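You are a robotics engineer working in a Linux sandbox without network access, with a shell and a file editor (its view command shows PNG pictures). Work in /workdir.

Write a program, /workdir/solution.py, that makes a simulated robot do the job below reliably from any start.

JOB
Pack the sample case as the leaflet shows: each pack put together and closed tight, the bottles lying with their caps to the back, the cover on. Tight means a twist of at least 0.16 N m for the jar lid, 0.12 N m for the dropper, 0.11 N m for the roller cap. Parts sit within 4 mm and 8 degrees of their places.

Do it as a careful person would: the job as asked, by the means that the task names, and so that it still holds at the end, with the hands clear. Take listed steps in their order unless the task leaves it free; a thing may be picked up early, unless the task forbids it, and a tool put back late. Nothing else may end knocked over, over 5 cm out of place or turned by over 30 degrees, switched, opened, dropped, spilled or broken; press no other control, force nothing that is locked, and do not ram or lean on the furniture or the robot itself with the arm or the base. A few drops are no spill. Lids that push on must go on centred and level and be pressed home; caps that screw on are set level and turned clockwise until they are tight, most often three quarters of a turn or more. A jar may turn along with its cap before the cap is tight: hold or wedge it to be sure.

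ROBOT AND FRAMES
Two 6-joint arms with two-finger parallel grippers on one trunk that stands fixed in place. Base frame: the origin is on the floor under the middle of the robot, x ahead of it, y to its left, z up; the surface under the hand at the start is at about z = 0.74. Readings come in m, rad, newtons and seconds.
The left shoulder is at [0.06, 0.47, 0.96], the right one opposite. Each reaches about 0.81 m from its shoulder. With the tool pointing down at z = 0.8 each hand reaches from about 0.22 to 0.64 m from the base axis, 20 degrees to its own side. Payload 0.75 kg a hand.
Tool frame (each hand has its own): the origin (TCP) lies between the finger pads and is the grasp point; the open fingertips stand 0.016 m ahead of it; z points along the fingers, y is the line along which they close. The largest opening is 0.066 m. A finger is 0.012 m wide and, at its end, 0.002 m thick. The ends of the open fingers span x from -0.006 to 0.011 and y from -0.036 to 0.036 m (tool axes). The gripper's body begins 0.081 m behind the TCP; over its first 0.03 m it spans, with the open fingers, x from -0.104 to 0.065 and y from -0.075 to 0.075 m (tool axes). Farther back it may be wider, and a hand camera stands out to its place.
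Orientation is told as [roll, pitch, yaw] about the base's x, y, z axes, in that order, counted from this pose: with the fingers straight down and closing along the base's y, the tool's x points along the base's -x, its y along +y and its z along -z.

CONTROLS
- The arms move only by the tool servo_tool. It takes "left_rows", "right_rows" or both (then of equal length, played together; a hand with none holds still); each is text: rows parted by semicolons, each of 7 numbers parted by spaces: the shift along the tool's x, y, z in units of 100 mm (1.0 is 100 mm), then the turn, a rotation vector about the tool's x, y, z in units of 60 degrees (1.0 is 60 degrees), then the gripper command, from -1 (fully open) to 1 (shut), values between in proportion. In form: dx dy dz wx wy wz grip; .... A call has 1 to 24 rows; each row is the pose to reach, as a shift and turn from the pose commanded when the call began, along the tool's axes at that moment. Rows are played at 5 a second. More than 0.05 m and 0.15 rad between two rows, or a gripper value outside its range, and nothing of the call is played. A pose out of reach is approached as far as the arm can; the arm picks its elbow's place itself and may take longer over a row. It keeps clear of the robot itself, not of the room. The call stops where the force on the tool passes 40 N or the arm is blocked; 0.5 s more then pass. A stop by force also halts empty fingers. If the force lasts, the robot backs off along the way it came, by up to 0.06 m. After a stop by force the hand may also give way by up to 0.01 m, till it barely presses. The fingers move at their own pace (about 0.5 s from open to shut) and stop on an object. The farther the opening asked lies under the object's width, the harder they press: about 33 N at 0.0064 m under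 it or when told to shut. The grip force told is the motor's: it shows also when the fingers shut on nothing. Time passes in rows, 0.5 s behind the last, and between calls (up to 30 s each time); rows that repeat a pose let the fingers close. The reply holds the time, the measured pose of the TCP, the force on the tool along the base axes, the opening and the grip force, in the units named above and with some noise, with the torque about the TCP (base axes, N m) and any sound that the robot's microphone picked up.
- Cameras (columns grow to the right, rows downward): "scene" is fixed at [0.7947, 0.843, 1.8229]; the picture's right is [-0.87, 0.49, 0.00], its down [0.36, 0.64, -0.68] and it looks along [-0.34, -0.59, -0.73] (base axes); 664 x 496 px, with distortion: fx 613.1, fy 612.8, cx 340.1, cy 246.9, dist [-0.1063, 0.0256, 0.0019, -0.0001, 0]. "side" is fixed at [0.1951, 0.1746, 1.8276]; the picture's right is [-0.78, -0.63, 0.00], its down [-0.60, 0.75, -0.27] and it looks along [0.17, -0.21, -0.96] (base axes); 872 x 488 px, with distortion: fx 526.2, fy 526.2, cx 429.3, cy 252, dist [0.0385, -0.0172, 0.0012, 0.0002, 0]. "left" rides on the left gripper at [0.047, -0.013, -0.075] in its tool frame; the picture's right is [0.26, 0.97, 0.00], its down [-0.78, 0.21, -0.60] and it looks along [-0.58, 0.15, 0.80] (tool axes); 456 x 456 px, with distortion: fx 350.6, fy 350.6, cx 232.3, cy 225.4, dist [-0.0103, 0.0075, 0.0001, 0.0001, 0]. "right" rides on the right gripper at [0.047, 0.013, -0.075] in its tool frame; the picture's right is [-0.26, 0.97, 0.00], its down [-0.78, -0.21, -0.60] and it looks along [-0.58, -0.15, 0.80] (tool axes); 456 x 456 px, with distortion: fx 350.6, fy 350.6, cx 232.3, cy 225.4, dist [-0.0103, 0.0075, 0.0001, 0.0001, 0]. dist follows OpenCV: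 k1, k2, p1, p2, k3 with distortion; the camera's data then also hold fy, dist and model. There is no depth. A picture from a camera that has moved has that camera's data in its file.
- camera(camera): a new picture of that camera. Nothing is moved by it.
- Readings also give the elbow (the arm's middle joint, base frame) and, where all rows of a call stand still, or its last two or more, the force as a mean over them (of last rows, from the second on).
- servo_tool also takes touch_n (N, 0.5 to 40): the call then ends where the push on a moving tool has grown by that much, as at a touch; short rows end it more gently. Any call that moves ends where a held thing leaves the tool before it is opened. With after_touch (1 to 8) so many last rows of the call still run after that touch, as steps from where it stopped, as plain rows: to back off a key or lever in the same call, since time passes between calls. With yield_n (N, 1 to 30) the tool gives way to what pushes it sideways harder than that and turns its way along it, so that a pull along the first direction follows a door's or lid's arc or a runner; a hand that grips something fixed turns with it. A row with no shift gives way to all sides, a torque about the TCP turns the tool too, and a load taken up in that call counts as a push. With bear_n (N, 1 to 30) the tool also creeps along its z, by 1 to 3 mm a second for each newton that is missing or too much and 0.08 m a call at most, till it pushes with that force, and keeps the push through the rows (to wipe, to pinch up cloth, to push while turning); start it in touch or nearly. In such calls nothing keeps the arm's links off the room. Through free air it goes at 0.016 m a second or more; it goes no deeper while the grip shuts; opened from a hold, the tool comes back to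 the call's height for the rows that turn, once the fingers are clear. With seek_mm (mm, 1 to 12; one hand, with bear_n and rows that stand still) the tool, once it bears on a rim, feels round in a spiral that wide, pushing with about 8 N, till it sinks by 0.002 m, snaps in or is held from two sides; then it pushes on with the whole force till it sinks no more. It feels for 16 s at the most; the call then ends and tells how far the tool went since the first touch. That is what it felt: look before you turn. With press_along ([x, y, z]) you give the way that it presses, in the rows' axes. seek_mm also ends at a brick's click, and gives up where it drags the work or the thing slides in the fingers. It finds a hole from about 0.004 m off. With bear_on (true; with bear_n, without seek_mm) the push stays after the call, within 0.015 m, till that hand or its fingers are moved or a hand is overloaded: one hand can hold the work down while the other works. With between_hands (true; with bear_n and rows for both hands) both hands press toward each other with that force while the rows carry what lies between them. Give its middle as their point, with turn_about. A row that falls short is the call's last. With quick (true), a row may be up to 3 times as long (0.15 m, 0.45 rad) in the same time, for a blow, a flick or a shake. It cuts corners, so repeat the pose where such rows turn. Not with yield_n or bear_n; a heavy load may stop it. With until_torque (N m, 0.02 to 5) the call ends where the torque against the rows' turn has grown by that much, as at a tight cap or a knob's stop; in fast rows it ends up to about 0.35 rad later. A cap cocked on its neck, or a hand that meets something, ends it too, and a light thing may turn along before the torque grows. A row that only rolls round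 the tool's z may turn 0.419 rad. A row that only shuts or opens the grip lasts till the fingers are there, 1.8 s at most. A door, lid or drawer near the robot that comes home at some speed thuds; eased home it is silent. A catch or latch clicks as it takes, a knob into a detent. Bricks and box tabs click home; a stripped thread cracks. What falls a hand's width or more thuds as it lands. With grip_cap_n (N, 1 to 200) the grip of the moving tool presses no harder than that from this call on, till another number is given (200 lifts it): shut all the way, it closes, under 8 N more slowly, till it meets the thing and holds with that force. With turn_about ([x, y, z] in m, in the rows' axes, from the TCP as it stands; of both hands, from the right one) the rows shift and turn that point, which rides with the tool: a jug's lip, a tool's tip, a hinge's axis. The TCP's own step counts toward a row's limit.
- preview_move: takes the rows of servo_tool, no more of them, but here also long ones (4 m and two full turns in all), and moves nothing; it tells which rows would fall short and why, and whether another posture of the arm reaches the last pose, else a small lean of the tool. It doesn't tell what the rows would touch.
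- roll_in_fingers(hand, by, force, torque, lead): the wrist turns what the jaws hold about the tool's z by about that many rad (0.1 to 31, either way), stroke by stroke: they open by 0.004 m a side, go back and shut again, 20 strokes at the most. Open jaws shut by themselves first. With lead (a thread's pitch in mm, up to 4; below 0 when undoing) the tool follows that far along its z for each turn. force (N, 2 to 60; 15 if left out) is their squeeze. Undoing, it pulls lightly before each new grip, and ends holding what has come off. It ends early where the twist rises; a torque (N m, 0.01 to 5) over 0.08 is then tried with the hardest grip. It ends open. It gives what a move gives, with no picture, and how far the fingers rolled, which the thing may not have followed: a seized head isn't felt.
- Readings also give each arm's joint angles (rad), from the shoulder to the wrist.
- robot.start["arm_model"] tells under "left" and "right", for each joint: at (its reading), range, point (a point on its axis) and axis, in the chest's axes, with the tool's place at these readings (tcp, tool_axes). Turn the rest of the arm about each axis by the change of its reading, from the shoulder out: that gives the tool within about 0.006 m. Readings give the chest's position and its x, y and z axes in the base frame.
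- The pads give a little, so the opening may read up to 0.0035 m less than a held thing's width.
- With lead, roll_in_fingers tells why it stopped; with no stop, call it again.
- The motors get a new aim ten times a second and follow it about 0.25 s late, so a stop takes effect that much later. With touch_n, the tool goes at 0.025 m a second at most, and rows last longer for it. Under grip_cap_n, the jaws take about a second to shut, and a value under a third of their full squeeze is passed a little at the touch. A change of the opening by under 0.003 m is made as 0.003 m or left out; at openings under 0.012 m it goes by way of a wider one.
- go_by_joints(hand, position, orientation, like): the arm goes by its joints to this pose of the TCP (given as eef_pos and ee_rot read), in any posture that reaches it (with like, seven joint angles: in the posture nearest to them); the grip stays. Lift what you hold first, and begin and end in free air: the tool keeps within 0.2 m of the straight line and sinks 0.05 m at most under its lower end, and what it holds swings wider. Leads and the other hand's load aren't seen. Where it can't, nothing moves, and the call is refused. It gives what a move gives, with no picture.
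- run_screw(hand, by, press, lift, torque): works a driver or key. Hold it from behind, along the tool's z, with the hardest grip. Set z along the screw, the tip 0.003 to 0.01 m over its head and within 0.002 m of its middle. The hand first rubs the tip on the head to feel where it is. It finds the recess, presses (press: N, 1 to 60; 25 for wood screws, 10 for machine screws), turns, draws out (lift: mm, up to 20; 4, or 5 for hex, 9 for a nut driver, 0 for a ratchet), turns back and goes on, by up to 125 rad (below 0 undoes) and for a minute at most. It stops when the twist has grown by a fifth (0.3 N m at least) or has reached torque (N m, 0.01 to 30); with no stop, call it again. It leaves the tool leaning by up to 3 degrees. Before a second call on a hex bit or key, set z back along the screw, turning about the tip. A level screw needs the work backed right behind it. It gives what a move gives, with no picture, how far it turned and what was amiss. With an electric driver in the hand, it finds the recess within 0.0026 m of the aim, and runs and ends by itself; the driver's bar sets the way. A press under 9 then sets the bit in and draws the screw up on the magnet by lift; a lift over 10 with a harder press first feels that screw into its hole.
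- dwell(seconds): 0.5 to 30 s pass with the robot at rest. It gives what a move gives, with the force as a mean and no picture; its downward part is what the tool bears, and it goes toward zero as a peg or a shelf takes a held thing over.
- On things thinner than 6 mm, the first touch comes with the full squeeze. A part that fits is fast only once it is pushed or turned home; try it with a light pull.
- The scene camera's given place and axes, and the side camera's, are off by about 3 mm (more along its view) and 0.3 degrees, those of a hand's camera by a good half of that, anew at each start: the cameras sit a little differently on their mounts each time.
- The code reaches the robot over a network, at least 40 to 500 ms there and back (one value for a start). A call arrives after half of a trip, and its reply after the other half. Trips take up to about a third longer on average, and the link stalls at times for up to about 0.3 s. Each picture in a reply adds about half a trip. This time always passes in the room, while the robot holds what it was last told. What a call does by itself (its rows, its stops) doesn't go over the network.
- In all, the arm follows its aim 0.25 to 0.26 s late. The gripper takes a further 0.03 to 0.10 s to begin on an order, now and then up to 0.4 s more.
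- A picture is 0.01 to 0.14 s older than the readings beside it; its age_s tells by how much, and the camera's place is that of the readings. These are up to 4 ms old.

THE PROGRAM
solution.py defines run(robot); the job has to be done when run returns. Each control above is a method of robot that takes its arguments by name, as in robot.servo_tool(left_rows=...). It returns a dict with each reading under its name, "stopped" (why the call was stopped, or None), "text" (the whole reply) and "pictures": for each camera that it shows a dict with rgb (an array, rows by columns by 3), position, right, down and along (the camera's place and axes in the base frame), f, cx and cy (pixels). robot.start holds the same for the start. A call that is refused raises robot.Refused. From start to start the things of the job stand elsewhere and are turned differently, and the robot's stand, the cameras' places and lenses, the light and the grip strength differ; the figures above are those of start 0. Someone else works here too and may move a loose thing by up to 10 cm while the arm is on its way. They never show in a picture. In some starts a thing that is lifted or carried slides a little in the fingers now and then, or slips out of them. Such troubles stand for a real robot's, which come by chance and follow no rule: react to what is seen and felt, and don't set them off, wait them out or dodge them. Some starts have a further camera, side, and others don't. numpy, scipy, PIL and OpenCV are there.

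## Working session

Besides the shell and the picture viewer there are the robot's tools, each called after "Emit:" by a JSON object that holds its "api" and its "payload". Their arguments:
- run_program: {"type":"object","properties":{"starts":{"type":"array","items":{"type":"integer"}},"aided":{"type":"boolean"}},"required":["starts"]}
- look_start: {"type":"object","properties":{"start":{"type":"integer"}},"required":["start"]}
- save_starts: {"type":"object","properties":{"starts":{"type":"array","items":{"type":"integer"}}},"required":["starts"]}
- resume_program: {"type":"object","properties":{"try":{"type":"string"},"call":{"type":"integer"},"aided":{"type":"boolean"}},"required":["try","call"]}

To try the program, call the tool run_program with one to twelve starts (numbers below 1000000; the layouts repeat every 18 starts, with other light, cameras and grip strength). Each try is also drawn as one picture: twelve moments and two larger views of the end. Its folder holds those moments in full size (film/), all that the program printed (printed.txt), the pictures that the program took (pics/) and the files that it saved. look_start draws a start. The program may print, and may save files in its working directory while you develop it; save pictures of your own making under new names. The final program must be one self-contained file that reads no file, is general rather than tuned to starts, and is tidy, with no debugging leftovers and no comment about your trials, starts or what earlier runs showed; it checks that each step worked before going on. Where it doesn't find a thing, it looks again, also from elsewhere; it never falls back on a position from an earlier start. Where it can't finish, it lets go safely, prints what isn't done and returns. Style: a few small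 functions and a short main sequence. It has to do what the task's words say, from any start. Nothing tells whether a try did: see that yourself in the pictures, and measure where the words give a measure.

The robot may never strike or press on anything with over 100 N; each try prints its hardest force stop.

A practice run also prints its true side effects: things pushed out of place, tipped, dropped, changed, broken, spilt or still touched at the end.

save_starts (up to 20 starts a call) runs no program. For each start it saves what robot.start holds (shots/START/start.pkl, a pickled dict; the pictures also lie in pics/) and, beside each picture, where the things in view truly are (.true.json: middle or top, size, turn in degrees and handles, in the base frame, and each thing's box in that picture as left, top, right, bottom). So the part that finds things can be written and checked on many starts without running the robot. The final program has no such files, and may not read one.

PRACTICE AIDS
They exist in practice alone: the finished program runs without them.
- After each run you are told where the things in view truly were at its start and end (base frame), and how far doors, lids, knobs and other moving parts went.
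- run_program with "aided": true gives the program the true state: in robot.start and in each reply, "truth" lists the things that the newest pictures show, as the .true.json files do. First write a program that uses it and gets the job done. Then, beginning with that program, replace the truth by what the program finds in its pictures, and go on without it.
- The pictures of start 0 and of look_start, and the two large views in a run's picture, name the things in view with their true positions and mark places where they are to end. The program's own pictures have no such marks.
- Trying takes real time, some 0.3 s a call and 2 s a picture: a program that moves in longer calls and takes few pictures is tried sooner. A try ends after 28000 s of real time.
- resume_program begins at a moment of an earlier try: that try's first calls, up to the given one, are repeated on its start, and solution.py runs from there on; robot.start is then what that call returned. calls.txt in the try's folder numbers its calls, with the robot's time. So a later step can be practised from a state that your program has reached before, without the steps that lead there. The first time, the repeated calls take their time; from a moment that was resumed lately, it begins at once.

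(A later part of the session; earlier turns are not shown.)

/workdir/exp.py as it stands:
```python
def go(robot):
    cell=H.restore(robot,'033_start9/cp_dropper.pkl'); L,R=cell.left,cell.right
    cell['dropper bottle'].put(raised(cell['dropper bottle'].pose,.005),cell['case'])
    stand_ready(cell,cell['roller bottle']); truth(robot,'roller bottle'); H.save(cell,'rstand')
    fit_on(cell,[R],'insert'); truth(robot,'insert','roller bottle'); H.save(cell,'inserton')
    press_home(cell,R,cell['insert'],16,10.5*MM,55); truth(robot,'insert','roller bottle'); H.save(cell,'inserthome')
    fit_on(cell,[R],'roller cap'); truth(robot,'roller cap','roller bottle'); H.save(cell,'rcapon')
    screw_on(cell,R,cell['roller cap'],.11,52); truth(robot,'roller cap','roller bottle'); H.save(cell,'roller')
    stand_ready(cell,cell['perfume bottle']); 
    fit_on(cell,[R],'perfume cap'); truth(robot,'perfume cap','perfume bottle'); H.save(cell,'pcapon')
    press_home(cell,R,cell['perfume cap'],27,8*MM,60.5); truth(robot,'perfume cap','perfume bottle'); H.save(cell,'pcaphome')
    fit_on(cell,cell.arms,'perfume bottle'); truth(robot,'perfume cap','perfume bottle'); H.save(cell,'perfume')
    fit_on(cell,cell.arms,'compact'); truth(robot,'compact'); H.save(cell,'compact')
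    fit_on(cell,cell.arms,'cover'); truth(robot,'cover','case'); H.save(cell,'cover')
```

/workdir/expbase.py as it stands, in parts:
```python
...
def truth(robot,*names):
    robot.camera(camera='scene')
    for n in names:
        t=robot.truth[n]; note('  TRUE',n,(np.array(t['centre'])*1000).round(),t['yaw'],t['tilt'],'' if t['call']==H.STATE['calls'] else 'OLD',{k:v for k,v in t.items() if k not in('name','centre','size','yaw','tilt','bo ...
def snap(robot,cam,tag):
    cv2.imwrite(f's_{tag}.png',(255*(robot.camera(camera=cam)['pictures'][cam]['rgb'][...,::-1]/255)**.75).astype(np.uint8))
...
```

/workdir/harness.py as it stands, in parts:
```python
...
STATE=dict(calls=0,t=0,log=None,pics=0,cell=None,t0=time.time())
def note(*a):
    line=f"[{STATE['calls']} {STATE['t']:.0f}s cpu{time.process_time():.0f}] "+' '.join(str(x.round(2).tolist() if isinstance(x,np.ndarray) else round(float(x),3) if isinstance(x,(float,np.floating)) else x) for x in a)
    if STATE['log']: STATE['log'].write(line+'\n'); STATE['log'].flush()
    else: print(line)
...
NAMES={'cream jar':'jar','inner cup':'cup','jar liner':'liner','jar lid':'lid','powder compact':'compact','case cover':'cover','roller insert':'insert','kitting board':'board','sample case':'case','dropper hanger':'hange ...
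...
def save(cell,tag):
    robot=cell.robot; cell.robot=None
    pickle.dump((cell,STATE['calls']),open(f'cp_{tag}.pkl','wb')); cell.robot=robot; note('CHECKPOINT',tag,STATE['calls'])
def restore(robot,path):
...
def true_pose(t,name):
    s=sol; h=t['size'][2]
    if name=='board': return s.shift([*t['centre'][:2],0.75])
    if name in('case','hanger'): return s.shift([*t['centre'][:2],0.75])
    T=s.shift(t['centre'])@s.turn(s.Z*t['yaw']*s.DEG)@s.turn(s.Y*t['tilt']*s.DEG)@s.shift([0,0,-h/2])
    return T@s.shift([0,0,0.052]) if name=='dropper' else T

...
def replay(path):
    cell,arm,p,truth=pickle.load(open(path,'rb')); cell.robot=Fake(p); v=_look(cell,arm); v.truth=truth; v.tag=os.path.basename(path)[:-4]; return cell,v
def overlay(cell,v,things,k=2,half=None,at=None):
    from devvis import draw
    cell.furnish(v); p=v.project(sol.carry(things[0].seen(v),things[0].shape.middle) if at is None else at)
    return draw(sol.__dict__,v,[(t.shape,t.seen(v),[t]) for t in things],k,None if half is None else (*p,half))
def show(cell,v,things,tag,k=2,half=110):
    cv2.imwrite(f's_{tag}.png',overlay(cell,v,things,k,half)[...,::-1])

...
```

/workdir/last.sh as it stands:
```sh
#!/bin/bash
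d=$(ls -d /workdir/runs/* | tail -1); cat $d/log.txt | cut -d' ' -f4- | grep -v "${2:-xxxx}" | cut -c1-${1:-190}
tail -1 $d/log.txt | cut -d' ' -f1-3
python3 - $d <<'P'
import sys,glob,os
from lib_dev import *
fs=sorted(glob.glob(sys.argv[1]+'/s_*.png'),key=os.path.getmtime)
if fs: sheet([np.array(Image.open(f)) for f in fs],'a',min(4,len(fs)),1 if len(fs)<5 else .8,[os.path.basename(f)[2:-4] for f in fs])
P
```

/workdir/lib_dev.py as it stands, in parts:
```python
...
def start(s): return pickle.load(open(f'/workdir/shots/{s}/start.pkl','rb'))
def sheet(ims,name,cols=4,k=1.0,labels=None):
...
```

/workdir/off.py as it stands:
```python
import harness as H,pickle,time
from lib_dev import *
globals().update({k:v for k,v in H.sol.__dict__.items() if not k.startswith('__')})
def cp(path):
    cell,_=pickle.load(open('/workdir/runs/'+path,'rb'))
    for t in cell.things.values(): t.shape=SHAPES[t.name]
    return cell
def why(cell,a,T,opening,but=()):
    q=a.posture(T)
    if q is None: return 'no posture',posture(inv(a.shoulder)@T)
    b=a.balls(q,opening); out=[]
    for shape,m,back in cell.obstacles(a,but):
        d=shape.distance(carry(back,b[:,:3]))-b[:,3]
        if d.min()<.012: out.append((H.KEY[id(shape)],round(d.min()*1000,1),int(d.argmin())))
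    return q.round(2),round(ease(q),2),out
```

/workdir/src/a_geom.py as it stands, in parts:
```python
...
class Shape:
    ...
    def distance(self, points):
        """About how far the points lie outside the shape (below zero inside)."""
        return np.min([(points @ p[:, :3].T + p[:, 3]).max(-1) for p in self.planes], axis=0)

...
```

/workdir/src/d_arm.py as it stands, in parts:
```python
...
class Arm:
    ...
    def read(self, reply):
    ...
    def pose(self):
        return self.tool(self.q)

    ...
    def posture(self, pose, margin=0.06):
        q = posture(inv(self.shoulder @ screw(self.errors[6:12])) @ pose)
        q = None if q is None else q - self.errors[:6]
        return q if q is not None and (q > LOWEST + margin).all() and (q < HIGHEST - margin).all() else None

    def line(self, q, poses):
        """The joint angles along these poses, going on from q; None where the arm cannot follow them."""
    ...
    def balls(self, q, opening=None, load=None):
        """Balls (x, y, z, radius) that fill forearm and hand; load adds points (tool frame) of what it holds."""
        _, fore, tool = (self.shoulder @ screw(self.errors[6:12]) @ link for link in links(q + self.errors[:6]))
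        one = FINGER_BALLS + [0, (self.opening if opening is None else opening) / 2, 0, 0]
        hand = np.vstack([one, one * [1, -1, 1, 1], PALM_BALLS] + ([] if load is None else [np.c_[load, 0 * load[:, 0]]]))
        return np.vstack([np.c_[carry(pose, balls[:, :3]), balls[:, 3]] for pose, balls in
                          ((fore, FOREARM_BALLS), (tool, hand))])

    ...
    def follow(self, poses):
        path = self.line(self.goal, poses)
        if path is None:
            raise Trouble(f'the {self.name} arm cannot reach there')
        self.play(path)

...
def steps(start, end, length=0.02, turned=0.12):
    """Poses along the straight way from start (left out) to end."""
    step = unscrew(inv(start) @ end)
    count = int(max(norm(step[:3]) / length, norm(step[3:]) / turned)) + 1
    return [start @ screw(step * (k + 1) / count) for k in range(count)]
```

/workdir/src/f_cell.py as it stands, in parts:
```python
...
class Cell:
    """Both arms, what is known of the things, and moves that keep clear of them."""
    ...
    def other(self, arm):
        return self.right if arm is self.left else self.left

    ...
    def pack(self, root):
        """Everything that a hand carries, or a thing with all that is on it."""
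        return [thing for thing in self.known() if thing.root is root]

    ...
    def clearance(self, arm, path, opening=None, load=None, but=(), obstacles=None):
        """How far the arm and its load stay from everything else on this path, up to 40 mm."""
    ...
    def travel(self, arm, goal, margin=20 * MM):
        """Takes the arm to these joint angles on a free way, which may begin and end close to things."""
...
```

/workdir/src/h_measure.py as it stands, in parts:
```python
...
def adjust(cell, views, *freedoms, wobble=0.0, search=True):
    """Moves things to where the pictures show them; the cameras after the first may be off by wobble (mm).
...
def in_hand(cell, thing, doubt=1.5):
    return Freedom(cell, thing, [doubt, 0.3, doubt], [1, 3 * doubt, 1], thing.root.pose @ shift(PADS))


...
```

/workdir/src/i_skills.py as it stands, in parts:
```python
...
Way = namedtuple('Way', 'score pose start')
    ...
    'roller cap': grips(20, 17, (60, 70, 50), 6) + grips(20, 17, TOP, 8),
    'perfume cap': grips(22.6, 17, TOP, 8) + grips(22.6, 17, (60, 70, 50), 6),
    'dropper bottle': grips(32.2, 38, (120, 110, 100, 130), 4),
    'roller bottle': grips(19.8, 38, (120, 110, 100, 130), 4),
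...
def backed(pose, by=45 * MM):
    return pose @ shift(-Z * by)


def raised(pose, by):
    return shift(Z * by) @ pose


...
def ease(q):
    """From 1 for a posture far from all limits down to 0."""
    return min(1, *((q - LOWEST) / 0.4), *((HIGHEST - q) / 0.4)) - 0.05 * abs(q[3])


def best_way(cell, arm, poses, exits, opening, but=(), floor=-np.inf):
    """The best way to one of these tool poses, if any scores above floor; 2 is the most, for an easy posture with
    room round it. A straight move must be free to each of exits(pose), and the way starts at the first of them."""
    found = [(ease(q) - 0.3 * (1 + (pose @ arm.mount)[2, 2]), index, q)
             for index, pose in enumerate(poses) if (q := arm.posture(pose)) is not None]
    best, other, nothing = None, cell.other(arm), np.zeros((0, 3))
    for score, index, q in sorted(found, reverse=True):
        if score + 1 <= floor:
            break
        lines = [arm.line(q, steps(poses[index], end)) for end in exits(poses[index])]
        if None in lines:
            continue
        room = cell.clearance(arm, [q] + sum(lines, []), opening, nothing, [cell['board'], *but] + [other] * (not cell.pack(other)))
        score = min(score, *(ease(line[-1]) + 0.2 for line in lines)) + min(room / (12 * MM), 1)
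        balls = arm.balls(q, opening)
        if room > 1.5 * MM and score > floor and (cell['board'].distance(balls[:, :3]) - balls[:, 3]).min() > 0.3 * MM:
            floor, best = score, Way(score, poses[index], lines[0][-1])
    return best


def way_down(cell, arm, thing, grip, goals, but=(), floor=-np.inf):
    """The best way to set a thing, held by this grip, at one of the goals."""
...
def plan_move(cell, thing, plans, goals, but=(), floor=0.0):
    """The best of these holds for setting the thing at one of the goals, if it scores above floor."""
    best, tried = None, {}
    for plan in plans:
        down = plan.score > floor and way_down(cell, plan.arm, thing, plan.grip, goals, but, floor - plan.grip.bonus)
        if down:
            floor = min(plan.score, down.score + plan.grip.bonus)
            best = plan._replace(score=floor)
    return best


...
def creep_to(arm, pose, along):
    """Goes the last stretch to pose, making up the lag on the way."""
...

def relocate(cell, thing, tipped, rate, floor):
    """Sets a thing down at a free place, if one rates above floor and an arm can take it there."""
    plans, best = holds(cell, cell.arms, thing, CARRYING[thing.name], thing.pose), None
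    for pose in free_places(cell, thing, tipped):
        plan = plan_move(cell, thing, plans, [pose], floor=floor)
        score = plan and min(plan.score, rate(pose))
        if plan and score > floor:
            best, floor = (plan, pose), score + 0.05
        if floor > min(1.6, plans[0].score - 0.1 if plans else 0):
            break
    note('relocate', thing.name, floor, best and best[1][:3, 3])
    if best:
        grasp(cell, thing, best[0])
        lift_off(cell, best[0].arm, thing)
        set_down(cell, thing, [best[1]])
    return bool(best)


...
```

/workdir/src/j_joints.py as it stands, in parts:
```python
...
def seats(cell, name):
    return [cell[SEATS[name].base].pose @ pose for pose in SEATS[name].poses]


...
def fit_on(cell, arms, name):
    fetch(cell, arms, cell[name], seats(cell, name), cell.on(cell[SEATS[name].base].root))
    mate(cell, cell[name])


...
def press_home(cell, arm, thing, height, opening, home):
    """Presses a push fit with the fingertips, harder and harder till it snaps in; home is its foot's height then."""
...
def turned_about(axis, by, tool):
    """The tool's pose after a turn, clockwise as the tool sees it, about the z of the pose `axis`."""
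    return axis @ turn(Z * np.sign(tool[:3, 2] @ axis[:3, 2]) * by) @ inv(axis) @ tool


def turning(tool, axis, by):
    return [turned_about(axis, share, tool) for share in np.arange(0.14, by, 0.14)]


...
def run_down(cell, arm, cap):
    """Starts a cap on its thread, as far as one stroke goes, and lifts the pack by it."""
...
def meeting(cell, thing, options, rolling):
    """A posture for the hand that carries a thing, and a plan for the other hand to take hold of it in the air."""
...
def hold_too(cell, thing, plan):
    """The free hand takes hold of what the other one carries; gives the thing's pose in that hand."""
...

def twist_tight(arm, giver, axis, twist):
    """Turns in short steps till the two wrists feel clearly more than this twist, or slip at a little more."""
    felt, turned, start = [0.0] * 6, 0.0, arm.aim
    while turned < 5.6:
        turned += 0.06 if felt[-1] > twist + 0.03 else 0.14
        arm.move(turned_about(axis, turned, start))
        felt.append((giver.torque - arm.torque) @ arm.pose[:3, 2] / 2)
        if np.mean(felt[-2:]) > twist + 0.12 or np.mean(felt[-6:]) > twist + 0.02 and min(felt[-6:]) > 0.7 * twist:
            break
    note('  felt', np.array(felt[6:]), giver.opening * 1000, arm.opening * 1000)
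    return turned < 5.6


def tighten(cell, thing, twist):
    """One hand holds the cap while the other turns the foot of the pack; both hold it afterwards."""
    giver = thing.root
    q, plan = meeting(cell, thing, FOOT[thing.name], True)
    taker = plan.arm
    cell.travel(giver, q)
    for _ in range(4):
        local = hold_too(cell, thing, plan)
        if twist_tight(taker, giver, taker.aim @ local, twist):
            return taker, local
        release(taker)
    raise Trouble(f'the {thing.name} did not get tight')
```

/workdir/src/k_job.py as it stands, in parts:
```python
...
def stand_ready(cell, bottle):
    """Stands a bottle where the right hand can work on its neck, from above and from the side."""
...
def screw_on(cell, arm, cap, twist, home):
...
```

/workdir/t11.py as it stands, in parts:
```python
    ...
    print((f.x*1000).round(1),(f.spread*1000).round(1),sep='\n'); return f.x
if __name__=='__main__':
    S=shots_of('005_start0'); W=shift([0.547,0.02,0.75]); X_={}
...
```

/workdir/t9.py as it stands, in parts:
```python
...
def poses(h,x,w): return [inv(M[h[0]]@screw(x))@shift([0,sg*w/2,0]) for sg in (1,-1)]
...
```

```bash
cd /workdir; ls runs/034_start9/looks; python3 - <<'E'
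from off import *
cell,v=H.replay(sorted(glob.glob('runs/034_start9/looks/*'))[-1])
t=cell['insert']; a=cell.right
print(t.local.round(3))
adjust(cell,[v],in_hand(cell,t))
H.show(cell,v,[t],'x',3,70)
for g in seats(cell,'insert')[::2]:
    T=g@inv(t.local); q=a.posture(T)
    print(T[:3,2].round(2),why(cell,a,T,.022,[cell['roller bottle'],cell['board']]), q is not None and [a.line(q,steps(T,e)) is None for e in (raised(T,.04),backed(T,.03))])
E
cp s_x.png view/a.png; rm s_x.png
```

```text
0409.pkl
0416.pkl
[[ 0.346  0.006  0.938 -0.008]
 [ 0.001 -1.     0.006 -0.   ]
 [ 0.938 -0.001 -0.346  0.017]
 [ 0.     0.     0.     1.   ]]
[0 0s cpu1]   adjust ('insert', [-1.6, 0.0, -1.1, -0.1, -1.8, -0.2], 0.53) [119]
[-0.42  0.85 -0.32] (array([0.14, 0.6 , 0.73, 1.17, 1.31, 0.22]), np.float64(0.94), [('roller cap', np.float64(-7.2), 76), ('compact', np.float64(-17.7), 76), ('TABLE', np.float64(6.1), 76)]) [False, False]
[-0.79  0.53 -0.32] (array([0.29, 0.72, 0.37, 0.81, 1.55, 0.35]), np.float64(0.96), [('TABLE', np.float64(6.1), 76)]) [False, False]
[-0.95  0.07 -0.32] (array([0.48, 0.84, 0.06, 0.52, 1.81, 0.33]), np.float64(0.94), [('TABLE', np.float64(6.1), 76)]) [False, False]
[-0.85 -0.42 -0.32] (array([ 0.68,  0.93, -0.14,  0.23,  2.  ,  0.17]), np.float64(0.48), [('TABLE', np.float64(6.1), 76)]) [False, False]
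[-0.53 -0.79 -0.32] (array([ 0.89,  0.94, -0.19, -0.11,  2.04, -0.08]), np.float64(0.39), [('case', np.float64(-6.1), 76), ('perfume bottle', np.float64(8.0), 80), ('TABLE', np.float64(6.1), 76)]) [False, False]
[-0.07 -0.95 -0.32] (array([ 1.1 ,  0.88, -0.05, -0.42,  1.91, -0.3 ]), np.float64(0.7), [('perfume bottle', np.float64(-5.6), 76), ('TABLE', np.float64(6.1), 76), ('STAND', np.float64(5.2), 73)]) [False, False]
[ 0.42 -0.85 -0.32] (array([ 1.3 ,  0.77,  0.23, -0.7 ,  1.67, -0.38]), np.float64(0.96), [('TABLE', np.float64(6.1), 76), ('STAND', np.float64(-20.6), 77)]) [False, False]
[ 0.79 -0.53 -0.32] (array([ 1.48,  0.65,  0.57, -1.02,  1.41, -0.33]), np.float64(0.95), [('STAND', np.float64(-44.1), 77)]) [False, False]
[ 0.95 -0.07 -0.32] (array([ 1.58,  0.57,  0.93, -1.49,  1.24, -0.09]), np.float64(0.73), [('STAND', np.float64(-44.1), 77)]) [False, False]
[ 0.85  0.42 -0.32] (array([ 1.43,  0.63,  1.26, -2.24,  1.41,  0.24]), np.float64(0.59), [('STAND', np.float64(-44.1), 77)]) [False, False]
[ 0.53  0.79 -0.32] (array([ 0.55,  0.71,  1.34,  2.71,  1.67, -0.21]), np.float64(0.35), [('STAND', np.float64(-38.0), 76)]) [False, False]
[ 0.07  0.95 -0.32] (array([ 0.1 ,  0.57,  1.09,  1.75,  1.24, -0.1 ]), np.float64(0.91), [('compact', np.float64(-21.9), 77), ('TABLE', np.float64(6.1), 76), ('STAND', np.float64(-9.2), 62)]) [False, False]
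```

View /workdir/view/a.png

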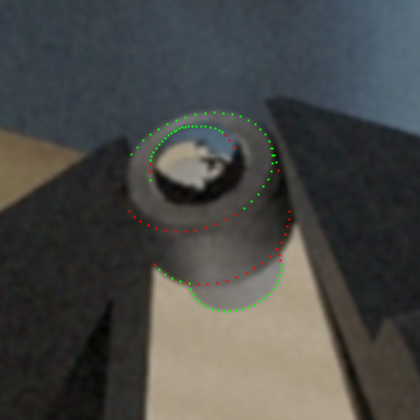

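```bash
cd /workdir; python3 - <<'E'
import re
p='src/i_skills.py'; s=open(p).read()
old=s[s.index("        room = cell.clearance(arm, [q] + sum(lines"):s.index("    return best\n\n\ndef way_down")]
new='''        balls = arm.balls(q, opening)
        above = cell['board'].distance(balls[:, :3]) - balls[:, 3]
        room = min(cell.clearance(arm, [q] + sum(lines, []), opening, nothing, ignored), above[balls[:, 3] > 8 * MM].min())
        score = min(score, *(ease(line[-1]) + 0.2 for line in lines)) + min(room / (12 * MM), 1)
        if room > 1.5 * MM and score > floor and above.min() > 0.3 * MM:
            floor, best = score, Way(score, poses[index], lines[0][-1])
'''
s=s.replace(old,new).replace("    best, other, nothing = None, cell.other(arm), np.zeros((0, 3))\n","    best, other, nothing = None, cell.other(arm), np.zeros((0, 3))\n    ignored = [cell['board'], *but] + [other] * (not cell.pack(other))\n").replace("best, tried = None, {}","best = None")
open(p,'w').write(s)
E
cat > dry.py <<'E'
"""dev: runs the planning of the whole job with a perfect make-believe robot"""
from off import *
S=H.sol
class Rob:
    Refused=KeyError
    def __init__(s,n): s.start=start(n)
def call(cell,control,**k): H.STATE['calls']+=1; cell.heard+='snap'; return {'stopped':None}
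def play(arm,path,**o):
    arm.goal=arm.q=path[-1]; H.STATE['calls']+=1+len(path)//24; H.STATE['t']+=len(path)/5+1; arm.cell.heard+='snap'
    if arm.grip>arm.opening-.002 or not getattr(arm,'held',0): arm.opening=arm.grip; arm.held=0
S.Arm.play=play; S.Cell.call=call
def look(cell,arm=None): H.STATE['calls']+=2; H.STATE['pics']+=1
S.Cell.look=look; S.adjust=lambda cell,views,*f,**k:[.7]*len(f); H.show=lambda *a,**k:None
def close_on(arm,thing,grip):
    S.creep_to(arm,thing.pose@grip.pose,arm.aim[:3,2]); arm.grip=0; arm.opening=grip.width; arm.held=1
S.close_on=close_on
def twist_tight(arm,giver,axis,twist): arm.follow(S.turning(arm.aim,axis,3)); return True
S.twist_tight=twist_tight
def layout(n,flip=0):
    cell=Cell(Rob(n)); T={H.NAMES.get(k,k):v for k,v in truth(n).items()}
    for name in cell.things:
        if name not in T: print('  not in truth',name); continue
        t=dict(T[name])
        if name=='perfume bottle' and t['tilt']<45: t['yaw']+=90
        if flip and t['tilt']>45: t['yaw']+=180
        cell[name].put(H.true_pose(t,name))
    cell.room=[(TABLE,cell['board'].pose),(LEAFLET,cell['case'].pose)]
    for a in cell.arms: a.q=a.goal=a.home
    return cell
def steps_of(cell):
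    R=cell.right; c=cell
    return [('jar',lambda:S.fit_on(c,c.arms,'jar')),('cup',lambda:S.fit_on(c,c.arms,'cup')),('liner',lambda:S.fit_on(c,c.arms,'liner')),('lid',lambda:S.fit_on(c,c.arms,'lid')),
      ('screw lid',lambda:S.screw_on(c,c.left,c['lid'],.16,22.5)),
      ('stand d',lambda:S.stand_ready(c,c['dropper bottle'])),('dropper',lambda:S.fit_on(c,[R],'dropper')),('screw d',lambda:S.screw_on(c,R,c['dropper'],.12,62)),
      ('stand r',lambda:S.stand_ready(c,c['roller bottle'])),('insert',lambda:S.fit_on(c,[R],'insert')),('press i',lambda:S.press_home(c,R,c['insert'],16,.0105,55)),
      ('rcap',lambda:S.fit_on(c,[R],'roller cap')),('screw r',lambda:S.screw_on(c,R,c['roller cap'],.11,52)),
      ('stand p',lambda:S.stand_ready(c,c['perfume bottle'])),('pcap',lambda:S.fit_on(c,[R],'perfume cap')),('press p',lambda:S.press_home(c,R,c['perfume cap'],27,.008,60.5)),
      ('perfume',lambda:S.fit_on(c,c.arms,'perfume bottle')),('compact',lambda:S.fit_on(c,c.arms,'compact')),('cover',lambda:S.fit_on(c,c.arms,'cover'))]
if __name__=='__main__':
    import sys,io
    verbose='-v' in sys.argv
    for n in [int(a) for a in sys.argv[1:] if a.isdigit()]:
        for flip in (0,1) if '-f' in sys.argv else (0,):
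            log=io.StringIO(); H.STATE.update(log=None if verbose else log,calls=0,t=0,pics=0); cell=layout(n,flip); t0=time.time(); res='OK'
            for name,step in steps_of(cell):
                try: step()
                except Trouble as e: res=f'FAIL {name}: {e}'; break
            L=log.getvalue().splitlines()
            print(n,flip,res,'calls',H.STATE['calls'],'pics',H.STATE['pics'],'cpu',round(time.time()-t0),'reloc',[' '.join(l.split('relocate ')[1].split('[')[0].split()) for l in L if 'relocate' in l],'low',[' '.join(l.split('grasp ')[1].split('[')[0].split()) for l in L if 'grasp' in l and float(l.split('[')[1].split()[-1] if 0 else l.rsplit('[',1)[0].split()[-1])<1.1],flush=True)
E
timeout 500 python3 dry.py 9 -v 2>&1 | grep -v lowered | cut -c1-170
```

```text
[0 0s cpu1] grasp jar left 1.912 [-0.25, 0.11, 0.74, 0.01, 0.89, 0.04]
[27 33s cpu2] grasp cup left 1.909 [-0.49, 0.64, -0.18, -0.15, 0.99, -2.3]
[60 81s cpu3] grasp liner left 1.912 [-0.98, 0.55, 0.07, 0.01, 1.13, 0.06]
[86 113s cpu4] grasp lid left 1.91 [-1.0, 0.76, -0.33, -0.14, 1.25, -0.82]
[112 147s cpu5] grasp lid left 1.911 [-0.67, 0.69, -0.35, -0.12, 1.09, -2.45]
[121 164s cpu5]   stroke 312
[128 177s cpu5] meeting 34 1.693 [-0.9, 0.2, 0.48, -2.41, 0.54, 1.93] [0.49, 0.61, 0.12, 1.7, 1.59, -2.75]
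[157 231s cpu6] stand_ready dropper bottle 1.856
[157 231s cpu6] grasp dropper right 1.345 [0.6, 0.66, -0.38, 0.0, 1.3, 0.07]
[195 280s cpu9] grasp dropper right 1.901 [0.81, 0.34, 0.17, -0.09, 0.91, -2.66]
[203 293s cpu9]   stroke 328
[210 306s cpu9] meeting 114 1.737 [1.44, 0.44, 0.27, -1.96, 0.85, 0.86] [-0.39, 0.82, -0.0, -1.45, 1.96, -2.76]
[224 338s cpu9] meeting 29 1.714 [-1.4, 0.48, 0.6, 2.11, 1.64, -2.65] [1.29, 0.64, -0.82, -0.47, 1.42, 1.55]
[264 414s cpu11] stand_ready roller bottle 1.941
[264 414s cpu11] grasp insert right 1.3 [0.32, 1.13, -0.95, -0.18, 1.88, -0.36]
[305 474s cpu11] grasp roller cap right 1.531 [0.15, 0.54, 0.22, 0.04, 1.33, 0.06]
[333 510s cpu13] grasp roller cap right 1.886 [0.88, -0.12, 0.81, -0.11, 0.72, -2.64]
[341 521s cpu13]   stroke 328
[348 535s cpu14] meeting 177 1.738 [1.19, 0.07, 0.75, -2.46, 0.75, 0.95] [-0.57, 0.94, -0.39, -1.71, 1.75, -2.76]
[360 564s cpu14] meeting 31 1.772 [-1.36, 0.57, 0.35, 1.71, 1.66, 2.52] [1.1, 0.51, -0.43, -0.12, 0.75, 1.06]
[395 629s cpu15] stand_ready perfume bottle 1.886
[395 629s cpu15] grasp perfume cap right 1.941 [0.18, 0.4, 0.3, 0.0, 0.87, -0.33]
[435 677s cpu16] relocate perfume bottle 1.514 [0.35, -0.27, 0.76]
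[435 677s cpu16] grasp perfume bottle right 1.464 [0.53, 0.75, 0.05, 1.07, 1.32, -2.36]
[457 710s cpu16] grasp perfume bottle right 1.959 [0.33, 0.4, 0.47, 0.64, 0.95, 0.88]
[487 753s cpu16] grasp compact right 1.166 [-0.33, 0.06, 1.05, 0.85, 0.72, 0.72]
[516 794s cpu17] grasp cover left 1.872 [-0.23, 0.6, -0.19, 0.02, 1.51, 0.06]
9 0 OK calls 552 pics 68 cpu 17 reloc [] low []
```

Emit:
{"api": "resume_program", "payload": {"try": "033_start9", "call": 402, "aided": true}}

```text
start 9: the program ran to its end; ended at 830 s after 177 calls; force stops 0; side effects: case roller is still touched; case roller cap is still touched; picture: runs/035_start9/film.png
truly, at the start (base frame, m): cream jar middle [0.297, 0.413, 0.766], turned -32.0 degrees; inner cup middle [0.513, 0.192, 0.764], turned 48.0 degrees; jar liner middle [0.289, 0.138, 0.754], turned -60.0 degrees; dropper bottle middle [0.392, -0.149, 0.788], turned 37.0 degrees; roller bottle middle [0.264, -0.253, 0.781], turned 116.0 degrees; perfume bottle middle [0.311, -0.074, 0.791], turned 41.0 degrees; powder compact middle [0.287, -0.409, 0.759], turned -12.0 degrees; case cover middle [0.455, 0.382, 0.787], turned 88.0 degrees; jar lid middle [0.297, 0.037, 0.758], turned 128.0 degrees; dropper middle [0.487, -0.18, 0.809], turned -90.0 degrees; roller insert middle [0.516, -0.368, 0.757], turned 38.0 degrees; roller cap middle [0.344, -0.417, 0.76], turned 4.0 degrees; perfume cap middle [0.453, -0.401, 0.763], turned 29.0 degrees; dropper hanger middle [0.487, -0.18, 0.782], turned -90.0 degrees; kitting board middle [0.402, 0.02, 0.745], turned -90.0 degrees; sample case middle [0.447, 0.02, 0.763], turned -90.0 degrees
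truly, at the end (base frame, m): inner cup middle [0.481, 0.102, 0.781], turned 175.0 degrees; dropper bottle middle [0.431, 0.037, 0.779], turned 90.0 degrees; roller bottle middle [0.342, -0.035, 1.033], turned -69.0 degrees; perfume bottle middle [0.311, -0.074, 0.791], turned 41.0 degrees; powder compact middle [0.287, -0.409, 0.759], turned -12.0 degrees; case cover middle [0.455, 0.382, 0.787], turned 88.0 degrees; jar lid middle [0.48, 0.103, 0.793], turned 124.0 degrees; dropper middle [0.45, 0.037, 0.779], turned 90.0 degrees; roller insert middle [0.334, -0.064, 1.047], turned 152.0 degrees; roller cap middle [0.334, -0.065, 1.048], turned 63.0 degrees; perfume cap middle [0.453, -0.401, 0.763], turned 29.0 degrees; sample case middle [0.446, 0.018, 0.763], turned -90.0 degrees; kitting board middle [0.402, 0.02, 0.745], turned -90.0 degrees; dropper hanger middle [0.487, -0.18, 0.782], turned -90.0 degrees; sample case leaflet middle [0.724, 0.029, 0.873], turned -82.0 degrees
```

```bash
cd /workdir; ./last.sh 210
```

```text
stand_ready roller bottle 1.94
  TRUE roller bottle [264.0, -253.0, 781.0] 116.0 0  
CHECKPOINT rstand 403
grasp insert right 1.249 [0.12, 0.4, 0.4, 0.37, 0.48, 2.28]
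  adjust ('insert', [0.5, -0.9, 0.0, -0.0, 0.0, 0.4], 0.41) [169]
  closed on insert 13.9 [-1.25, 0.51, -0.5]
  adjust ('insert', [0.9, -0.1, 0.2, 0.1, 2.4, -0.1], 0.44) [170]
  adjust ('insert', [-0.7, -0.0, -0.1, -0.0, -1.4, 0.0], 0.57) ('roller bottle', [0.0, 0.0, 0.0, 0.0, 0.0, 0.0], 0.0) [165, 0]
  adjust ('insert', [0.2, 0.1, 0.0, -0.1, 0.1, 0.0], 0.56) ('roller bottle', [-0.4, -0.3, 0.0, -0.0, 0.0, 0.0], 0.06) [163, 129]
    lowered [-0.14, 0.28, -2.26] 2.262
  TRUE insert [264.0, -253.0, 816.0] -18.0 0  
  TRUE roller bottle [264.0, -253.0, 781.0] 116.0 0  
CHECKPOINT inserton 439
  adjust ('roller bottle', [1.0, 0.3, 0.0, -0.0, 0.0, 0.1], 0.51) [124, 102]
    lowered [-2.02, -1.47, -4.81] 4.81
  said servo_tool ['heard: snap'] 
    press 4 [0.7, 0.8, 20.1] [1.97, -5.5, 88.41] heard: snap
  TRUE insert [265.0, -252.0, 815.0] -18.0 0  
  TRUE roller bottle [265.0, -252.0, 781.0] 116.0 0  
CHECKPOINT inserthome 455
relocate roller cap 1.841 [0.51, -0.31, 0.76]
grasp roller cap right 1.862 [0.17, 0.32, 0.51, 0.02, 0.98, 0.07]
  adjust ('roller cap', [1.2, -1.0, 0.0, -0.0, -0.0, 0.2], 0.61) [74]
  closed on roller cap 19.2 [0.48, -0.54, 1.27]
  adjust ('roller cap', [-0.0, 0.1, -1.1, 0.0, 0.3, 0.1], 0.6) [92]
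  adjust ('roller cap', [-0.8, 0.3, -0.8, 0.2, -5.0, -0.3], 0.55) [91]
    lowered [0.44, -0.37, -4.44] 4.442
grasp roller cap right 1.791 [0.04, 0.66, -0.03, 0.58, 1.07, -2.03]
  adjust ('roller cap', [-0.2, 2.9, 0.0, -0.0, -0.0, 0.0], 0.56) [98]
  closed on roller cap 19.2 [-0.43, -0.35, 0.86]
  adjust ('roller cap', [0.3, 0.4, -2.1, 0.2, -1.0, 0.4], 0.47) [90]
  adjust ('roller cap', [2.5, 0.0, 0.1, -0.1, 0.0, -0.2], 0.7) ('roller bottle', [2.5, 0.8, -0.0, -0.0, 0.0, -0.1], 0.29) [87, 127, 79]
  adjust ('roller cap', [0.1, 0.2, -0.0, 0.0, 0.0, -0.0], 0.77) ('roller bottle', [0.5, -0.1, -0.0, -0.0, 0.0, -0.2], 0.3) [87, 131, 14]
    lowered [-0.7, 0.06, -5.11] 16.608
    lowered [1.21, 0.28, -1.45] 1.448
  TRUE roller cap [263.0, -252.0, 820.0] -2.0 0  
  TRUE roller bottle [263.0, -252.0, 781.0] 116.0 0  
CHECKPOINT rcapon 513
grasp roller cap right 1.839 [0.9, -0.11, 0.81, -0.13, 0.7, -2.63]
  adjust ('roller bottle', [-3.7, -0.5, 0.0, 0.0, 0.0, -0.0], 0.72) [12, 0, 82]
  closed on roller cap 19.4 [-0.6, 0.94, 0.53]
  stroke 328
  adjust ('roller bottle', [0.6, -0.4, -3.7, 0.4, 0.1, 0.0], 0.51) [56, 0, 80]
meeting 40 1.837 [0.73, -0.02, 0.58, 1.87, 0.64, 0.59] [-0.63, 0.69, 0.19, -2.15, 1.67, -2.64]
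  adjust ('roller bottle', [-0.3, 0.4, 0.5, -0.7, -0.1, -0.6], 0.5) [116, 0, 29]
  closed on roller bottle 18.7 [-0.79, 0.19, 1.11]
CRASH Trouble the left arm cannot reach there | follow:133 < move:138 < twist_tight:209 < tighten:225 < screw_on:22 < go:8 < run:5
[579 830s cpu5]
```

```bash
cd /workdir; ls runs/035_start9/looks | tr '\n' ' '; cat > looks.py <<'E'
"""dev: python3 looks.py RUN names(comma) half k tags... -> view/a.png with the believed state before the look's adjust"""
from off import *
import sys
run,names,half,k=sys.argv[1],sys.argv[2].split(','),int(sys.argv[3]),float(sys.argv[4])
ims=[]
for tag in sys.argv[5:]:
    cell,v=H.replay(f'runs/{run}/looks/{int(tag):04d}.pkl')
    ts=[cell[n.replace('_',' ')] for n in names]; ts=[t for t in ts if t.local is not None]
    ims.append(H.overlay(cell,v,ts,k,half or None))
sheet(ims,'a',min(len(ims),max(1,int(1700/ims[0].shape[1]))),1,sys.argv[5:])
E
python3 looks.py 035_start9 roller_bottle,insert,roller_cap 0 1 $(ls runs/035_start9/looks | sed 's/.pkl//' | sed -n '3,5p;9,15p')
```

```text
0410.pkl 0417.pkl 0424.pkl 0430.pkl 0445.pkl 0458.pkl 0465.pkl 0469.pkl 0481.pkl 0488.pkl 0494.pkl 0498.pkl 0519.pkl 0530.pkl 0535.pkl 
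```

View /workdir/view/a.png

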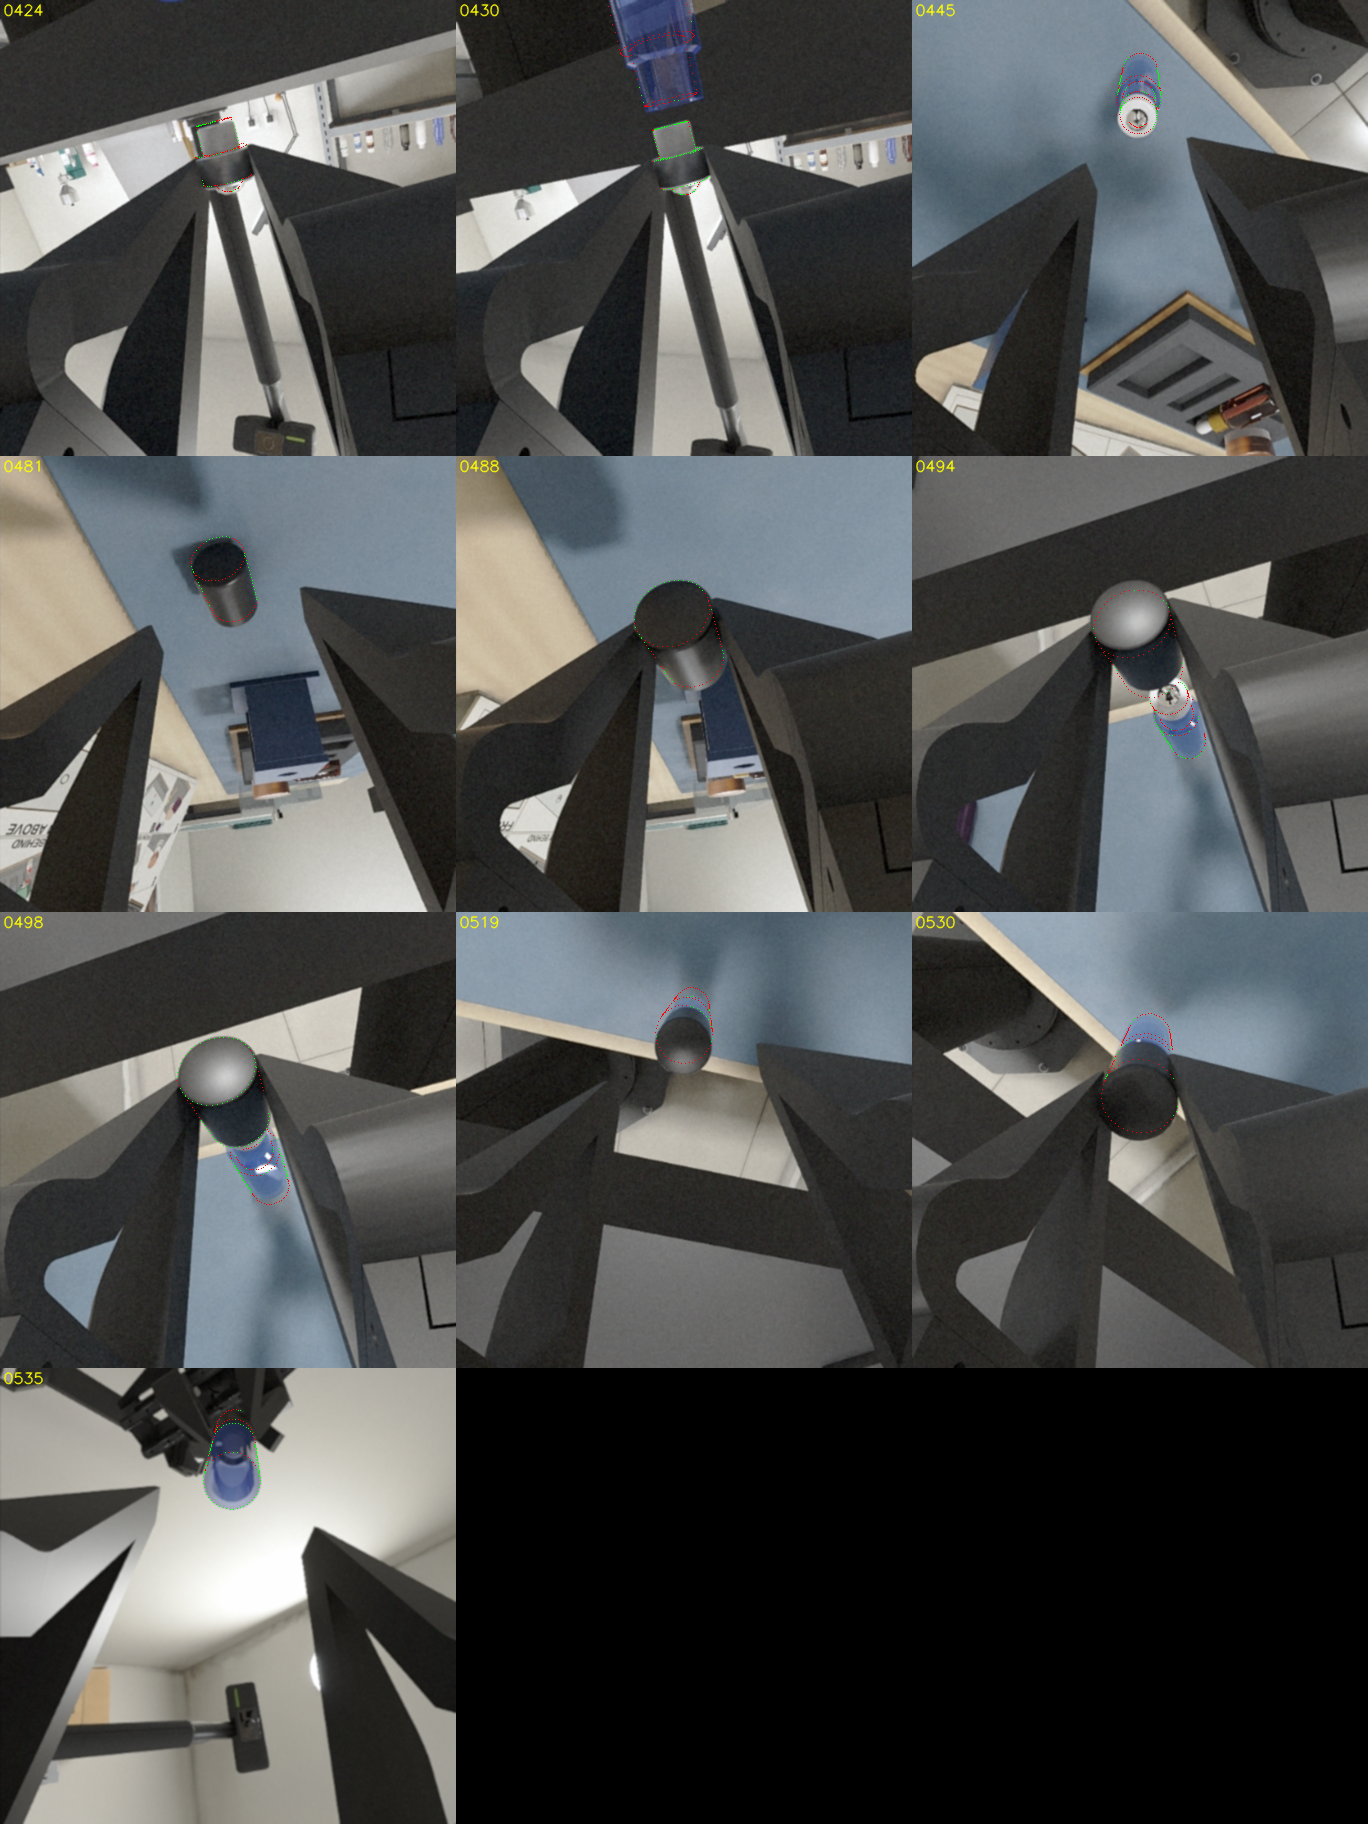

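```bash
cd /workdir; python3 - <<'E'
p='src/j_joints.py'; s=open(p).read()
old=s[s.index("def twist_tight"):s.index("def tighten")]
new='''def twist_tight(arm, giver, axis, twist):
    """Turns in short steps till the two wrists feel clearly more than this twist, or slip at a little more."""
    felt, turned, start, tight = [0.0] * 6, 0.0, arm.aim, False
    while not tight and turned < 5.6:
        turned += 0.06 if felt[-1] > twist + 0.03 else 0.14
        path = arm.line(arm.goal, [turned_about(axis, turned, start)])
        if not path:
            break
        arm.play(path)
        felt.append((giver.torque - arm.torque) @ arm.pose[:3, 2] / 2)
        note('    tw', turned, giver.torque @ arm.pose[:3, 2], arm.torque @ arm.pose[:3, 2], giver.opening * 1000, arm.opening * 1000, arm.force, (arm.goal-arm.q)[5]*1000, (giver.goal-giver.q)[3:]*1000)
        tight = np.mean(felt[-2:]) > twist + 0.12 or np.mean(felt[-6:]) > twist + 0.02 and min(felt[-6:]) > 0.7 * twist
    note('  felt', np.array(felt[6:]), giver.opening * 1000, arm.opening * 1000)
    return tight


'''
s=s.replace(old,new); open(p,'w').write(s)
E
cat > exp.py <<'E'
def go(robot):
    cell=H.restore(robot,'035_start9/cp_rcapon.pkl'); L,R=cell.left,cell.right
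    cap=cell['roller cap']; pack=cap.parent
    run_down(cell,R,cap); truth(robot,'roller cap','roller bottle')
    q, plan = meeting(cell, pack, FOOT[pack.name], True)
    cell.travel(R,q); local=hold_too(cell,pack,plan); truth(robot,'roller cap','roller bottle'); snap(robot,'left','l0'); snap(robot,'right','r0')
    twist_tight(L,R,L.aim@local,.11); truth(robot,'roller cap','roller bottle'); snap(robot,'left','l1'); snap(robot,'right','r1'); H.save(cell,'tw')
E
```

```text
(no output)
```

Emit:
{"api": "resume_program", "payload": {"try": "035_start9", "call": 513, "aided": true}}

```text
start 9: the program ran to its end; ended at 825 s after 73 calls; force stops 0; side effects: case roller is still touched; case roller cap is still touched; picture: runs/036_start9/film.png
truly, at the start (base frame, m): cream jar middle [0.297, 0.413, 0.766], turned -32.0 degrees; inner cup middle [0.513, 0.192, 0.764], turned 48.0 degrees; jar liner middle [0.289, 0.138, 0.754], turned -60.0 degrees; dropper bottle middle [0.392, -0.149, 0.788], turned 37.0 degrees; roller bottle middle [0.264, -0.253, 0.781], turned 116.0 degrees; perfume bottle middle [0.311, -0.074, 0.791], turned 41.0 degrees; powder compact middle [0.287, -0.409, 0.759], turned -12.0 degrees; case cover middle [0.455, 0.382, 0.787], turned 88.0 degrees; jar lid middle [0.297, 0.037, 0.758], turned 128.0 degrees; dropper middle [0.487, -0.18, 0.809], turned -90.0 degrees; roller insert middle [0.516, -0.368, 0.757], turned 38.0 degrees; roller cap middle [0.344, -0.417, 0.76], turned 4.0 degrees; perfume cap middle [0.453, -0.401, 0.763], turned 29.0 degrees; dropper hanger middle [0.487, -0.18, 0.782], turned -90.0 degrees; kitting board middle [0.402, 0.02, 0.745], turned -90.0 degrees; sample case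 middle [0.447, 0.02, 0.763], turned -90.0 degrees
truly, at the end (base frame, m): inner cup middle [0.481, 0.102, 0.781], turned 175.0 degrees; dropper bottle middle [0.431, 0.037, 0.779], turned 90.0 degrees; roller bottle middle [0.342, -0.035, 1.032], turned -56.0 degrees; perfume bottle middle [0.311, -0.074, 0.791], turned 41.0 degrees; powder compact middle [0.287, -0.409, 0.759], turned -12.0 degrees; case cover middle [0.455, 0.382, 0.787], turned 88.0 degrees; jar lid middle [0.48, 0.103, 0.793], turned 124.0 degrees; dropper middle [0.45, 0.037, 0.779], turned 90.0 degrees; roller insert middle [0.335, -0.064, 1.046], turned 157.0 degrees; roller cap middle [0.334, -0.065, 1.047], turned 63.0 degrees; perfume cap middle [0.453, -0.401, 0.763], turned 29.0 degrees; sample case middle [0.446, 0.018, 0.763], turned -90.0 degrees; kitting board middle [0.402, 0.02, 0.745], turned -90.0 degrees; dropper hanger middle [0.487, -0.18, 0.782], turned -90.0 degrees; sample case leaflet middle [0.724, 0.029, 0.873], turned -82.0 degrees
```

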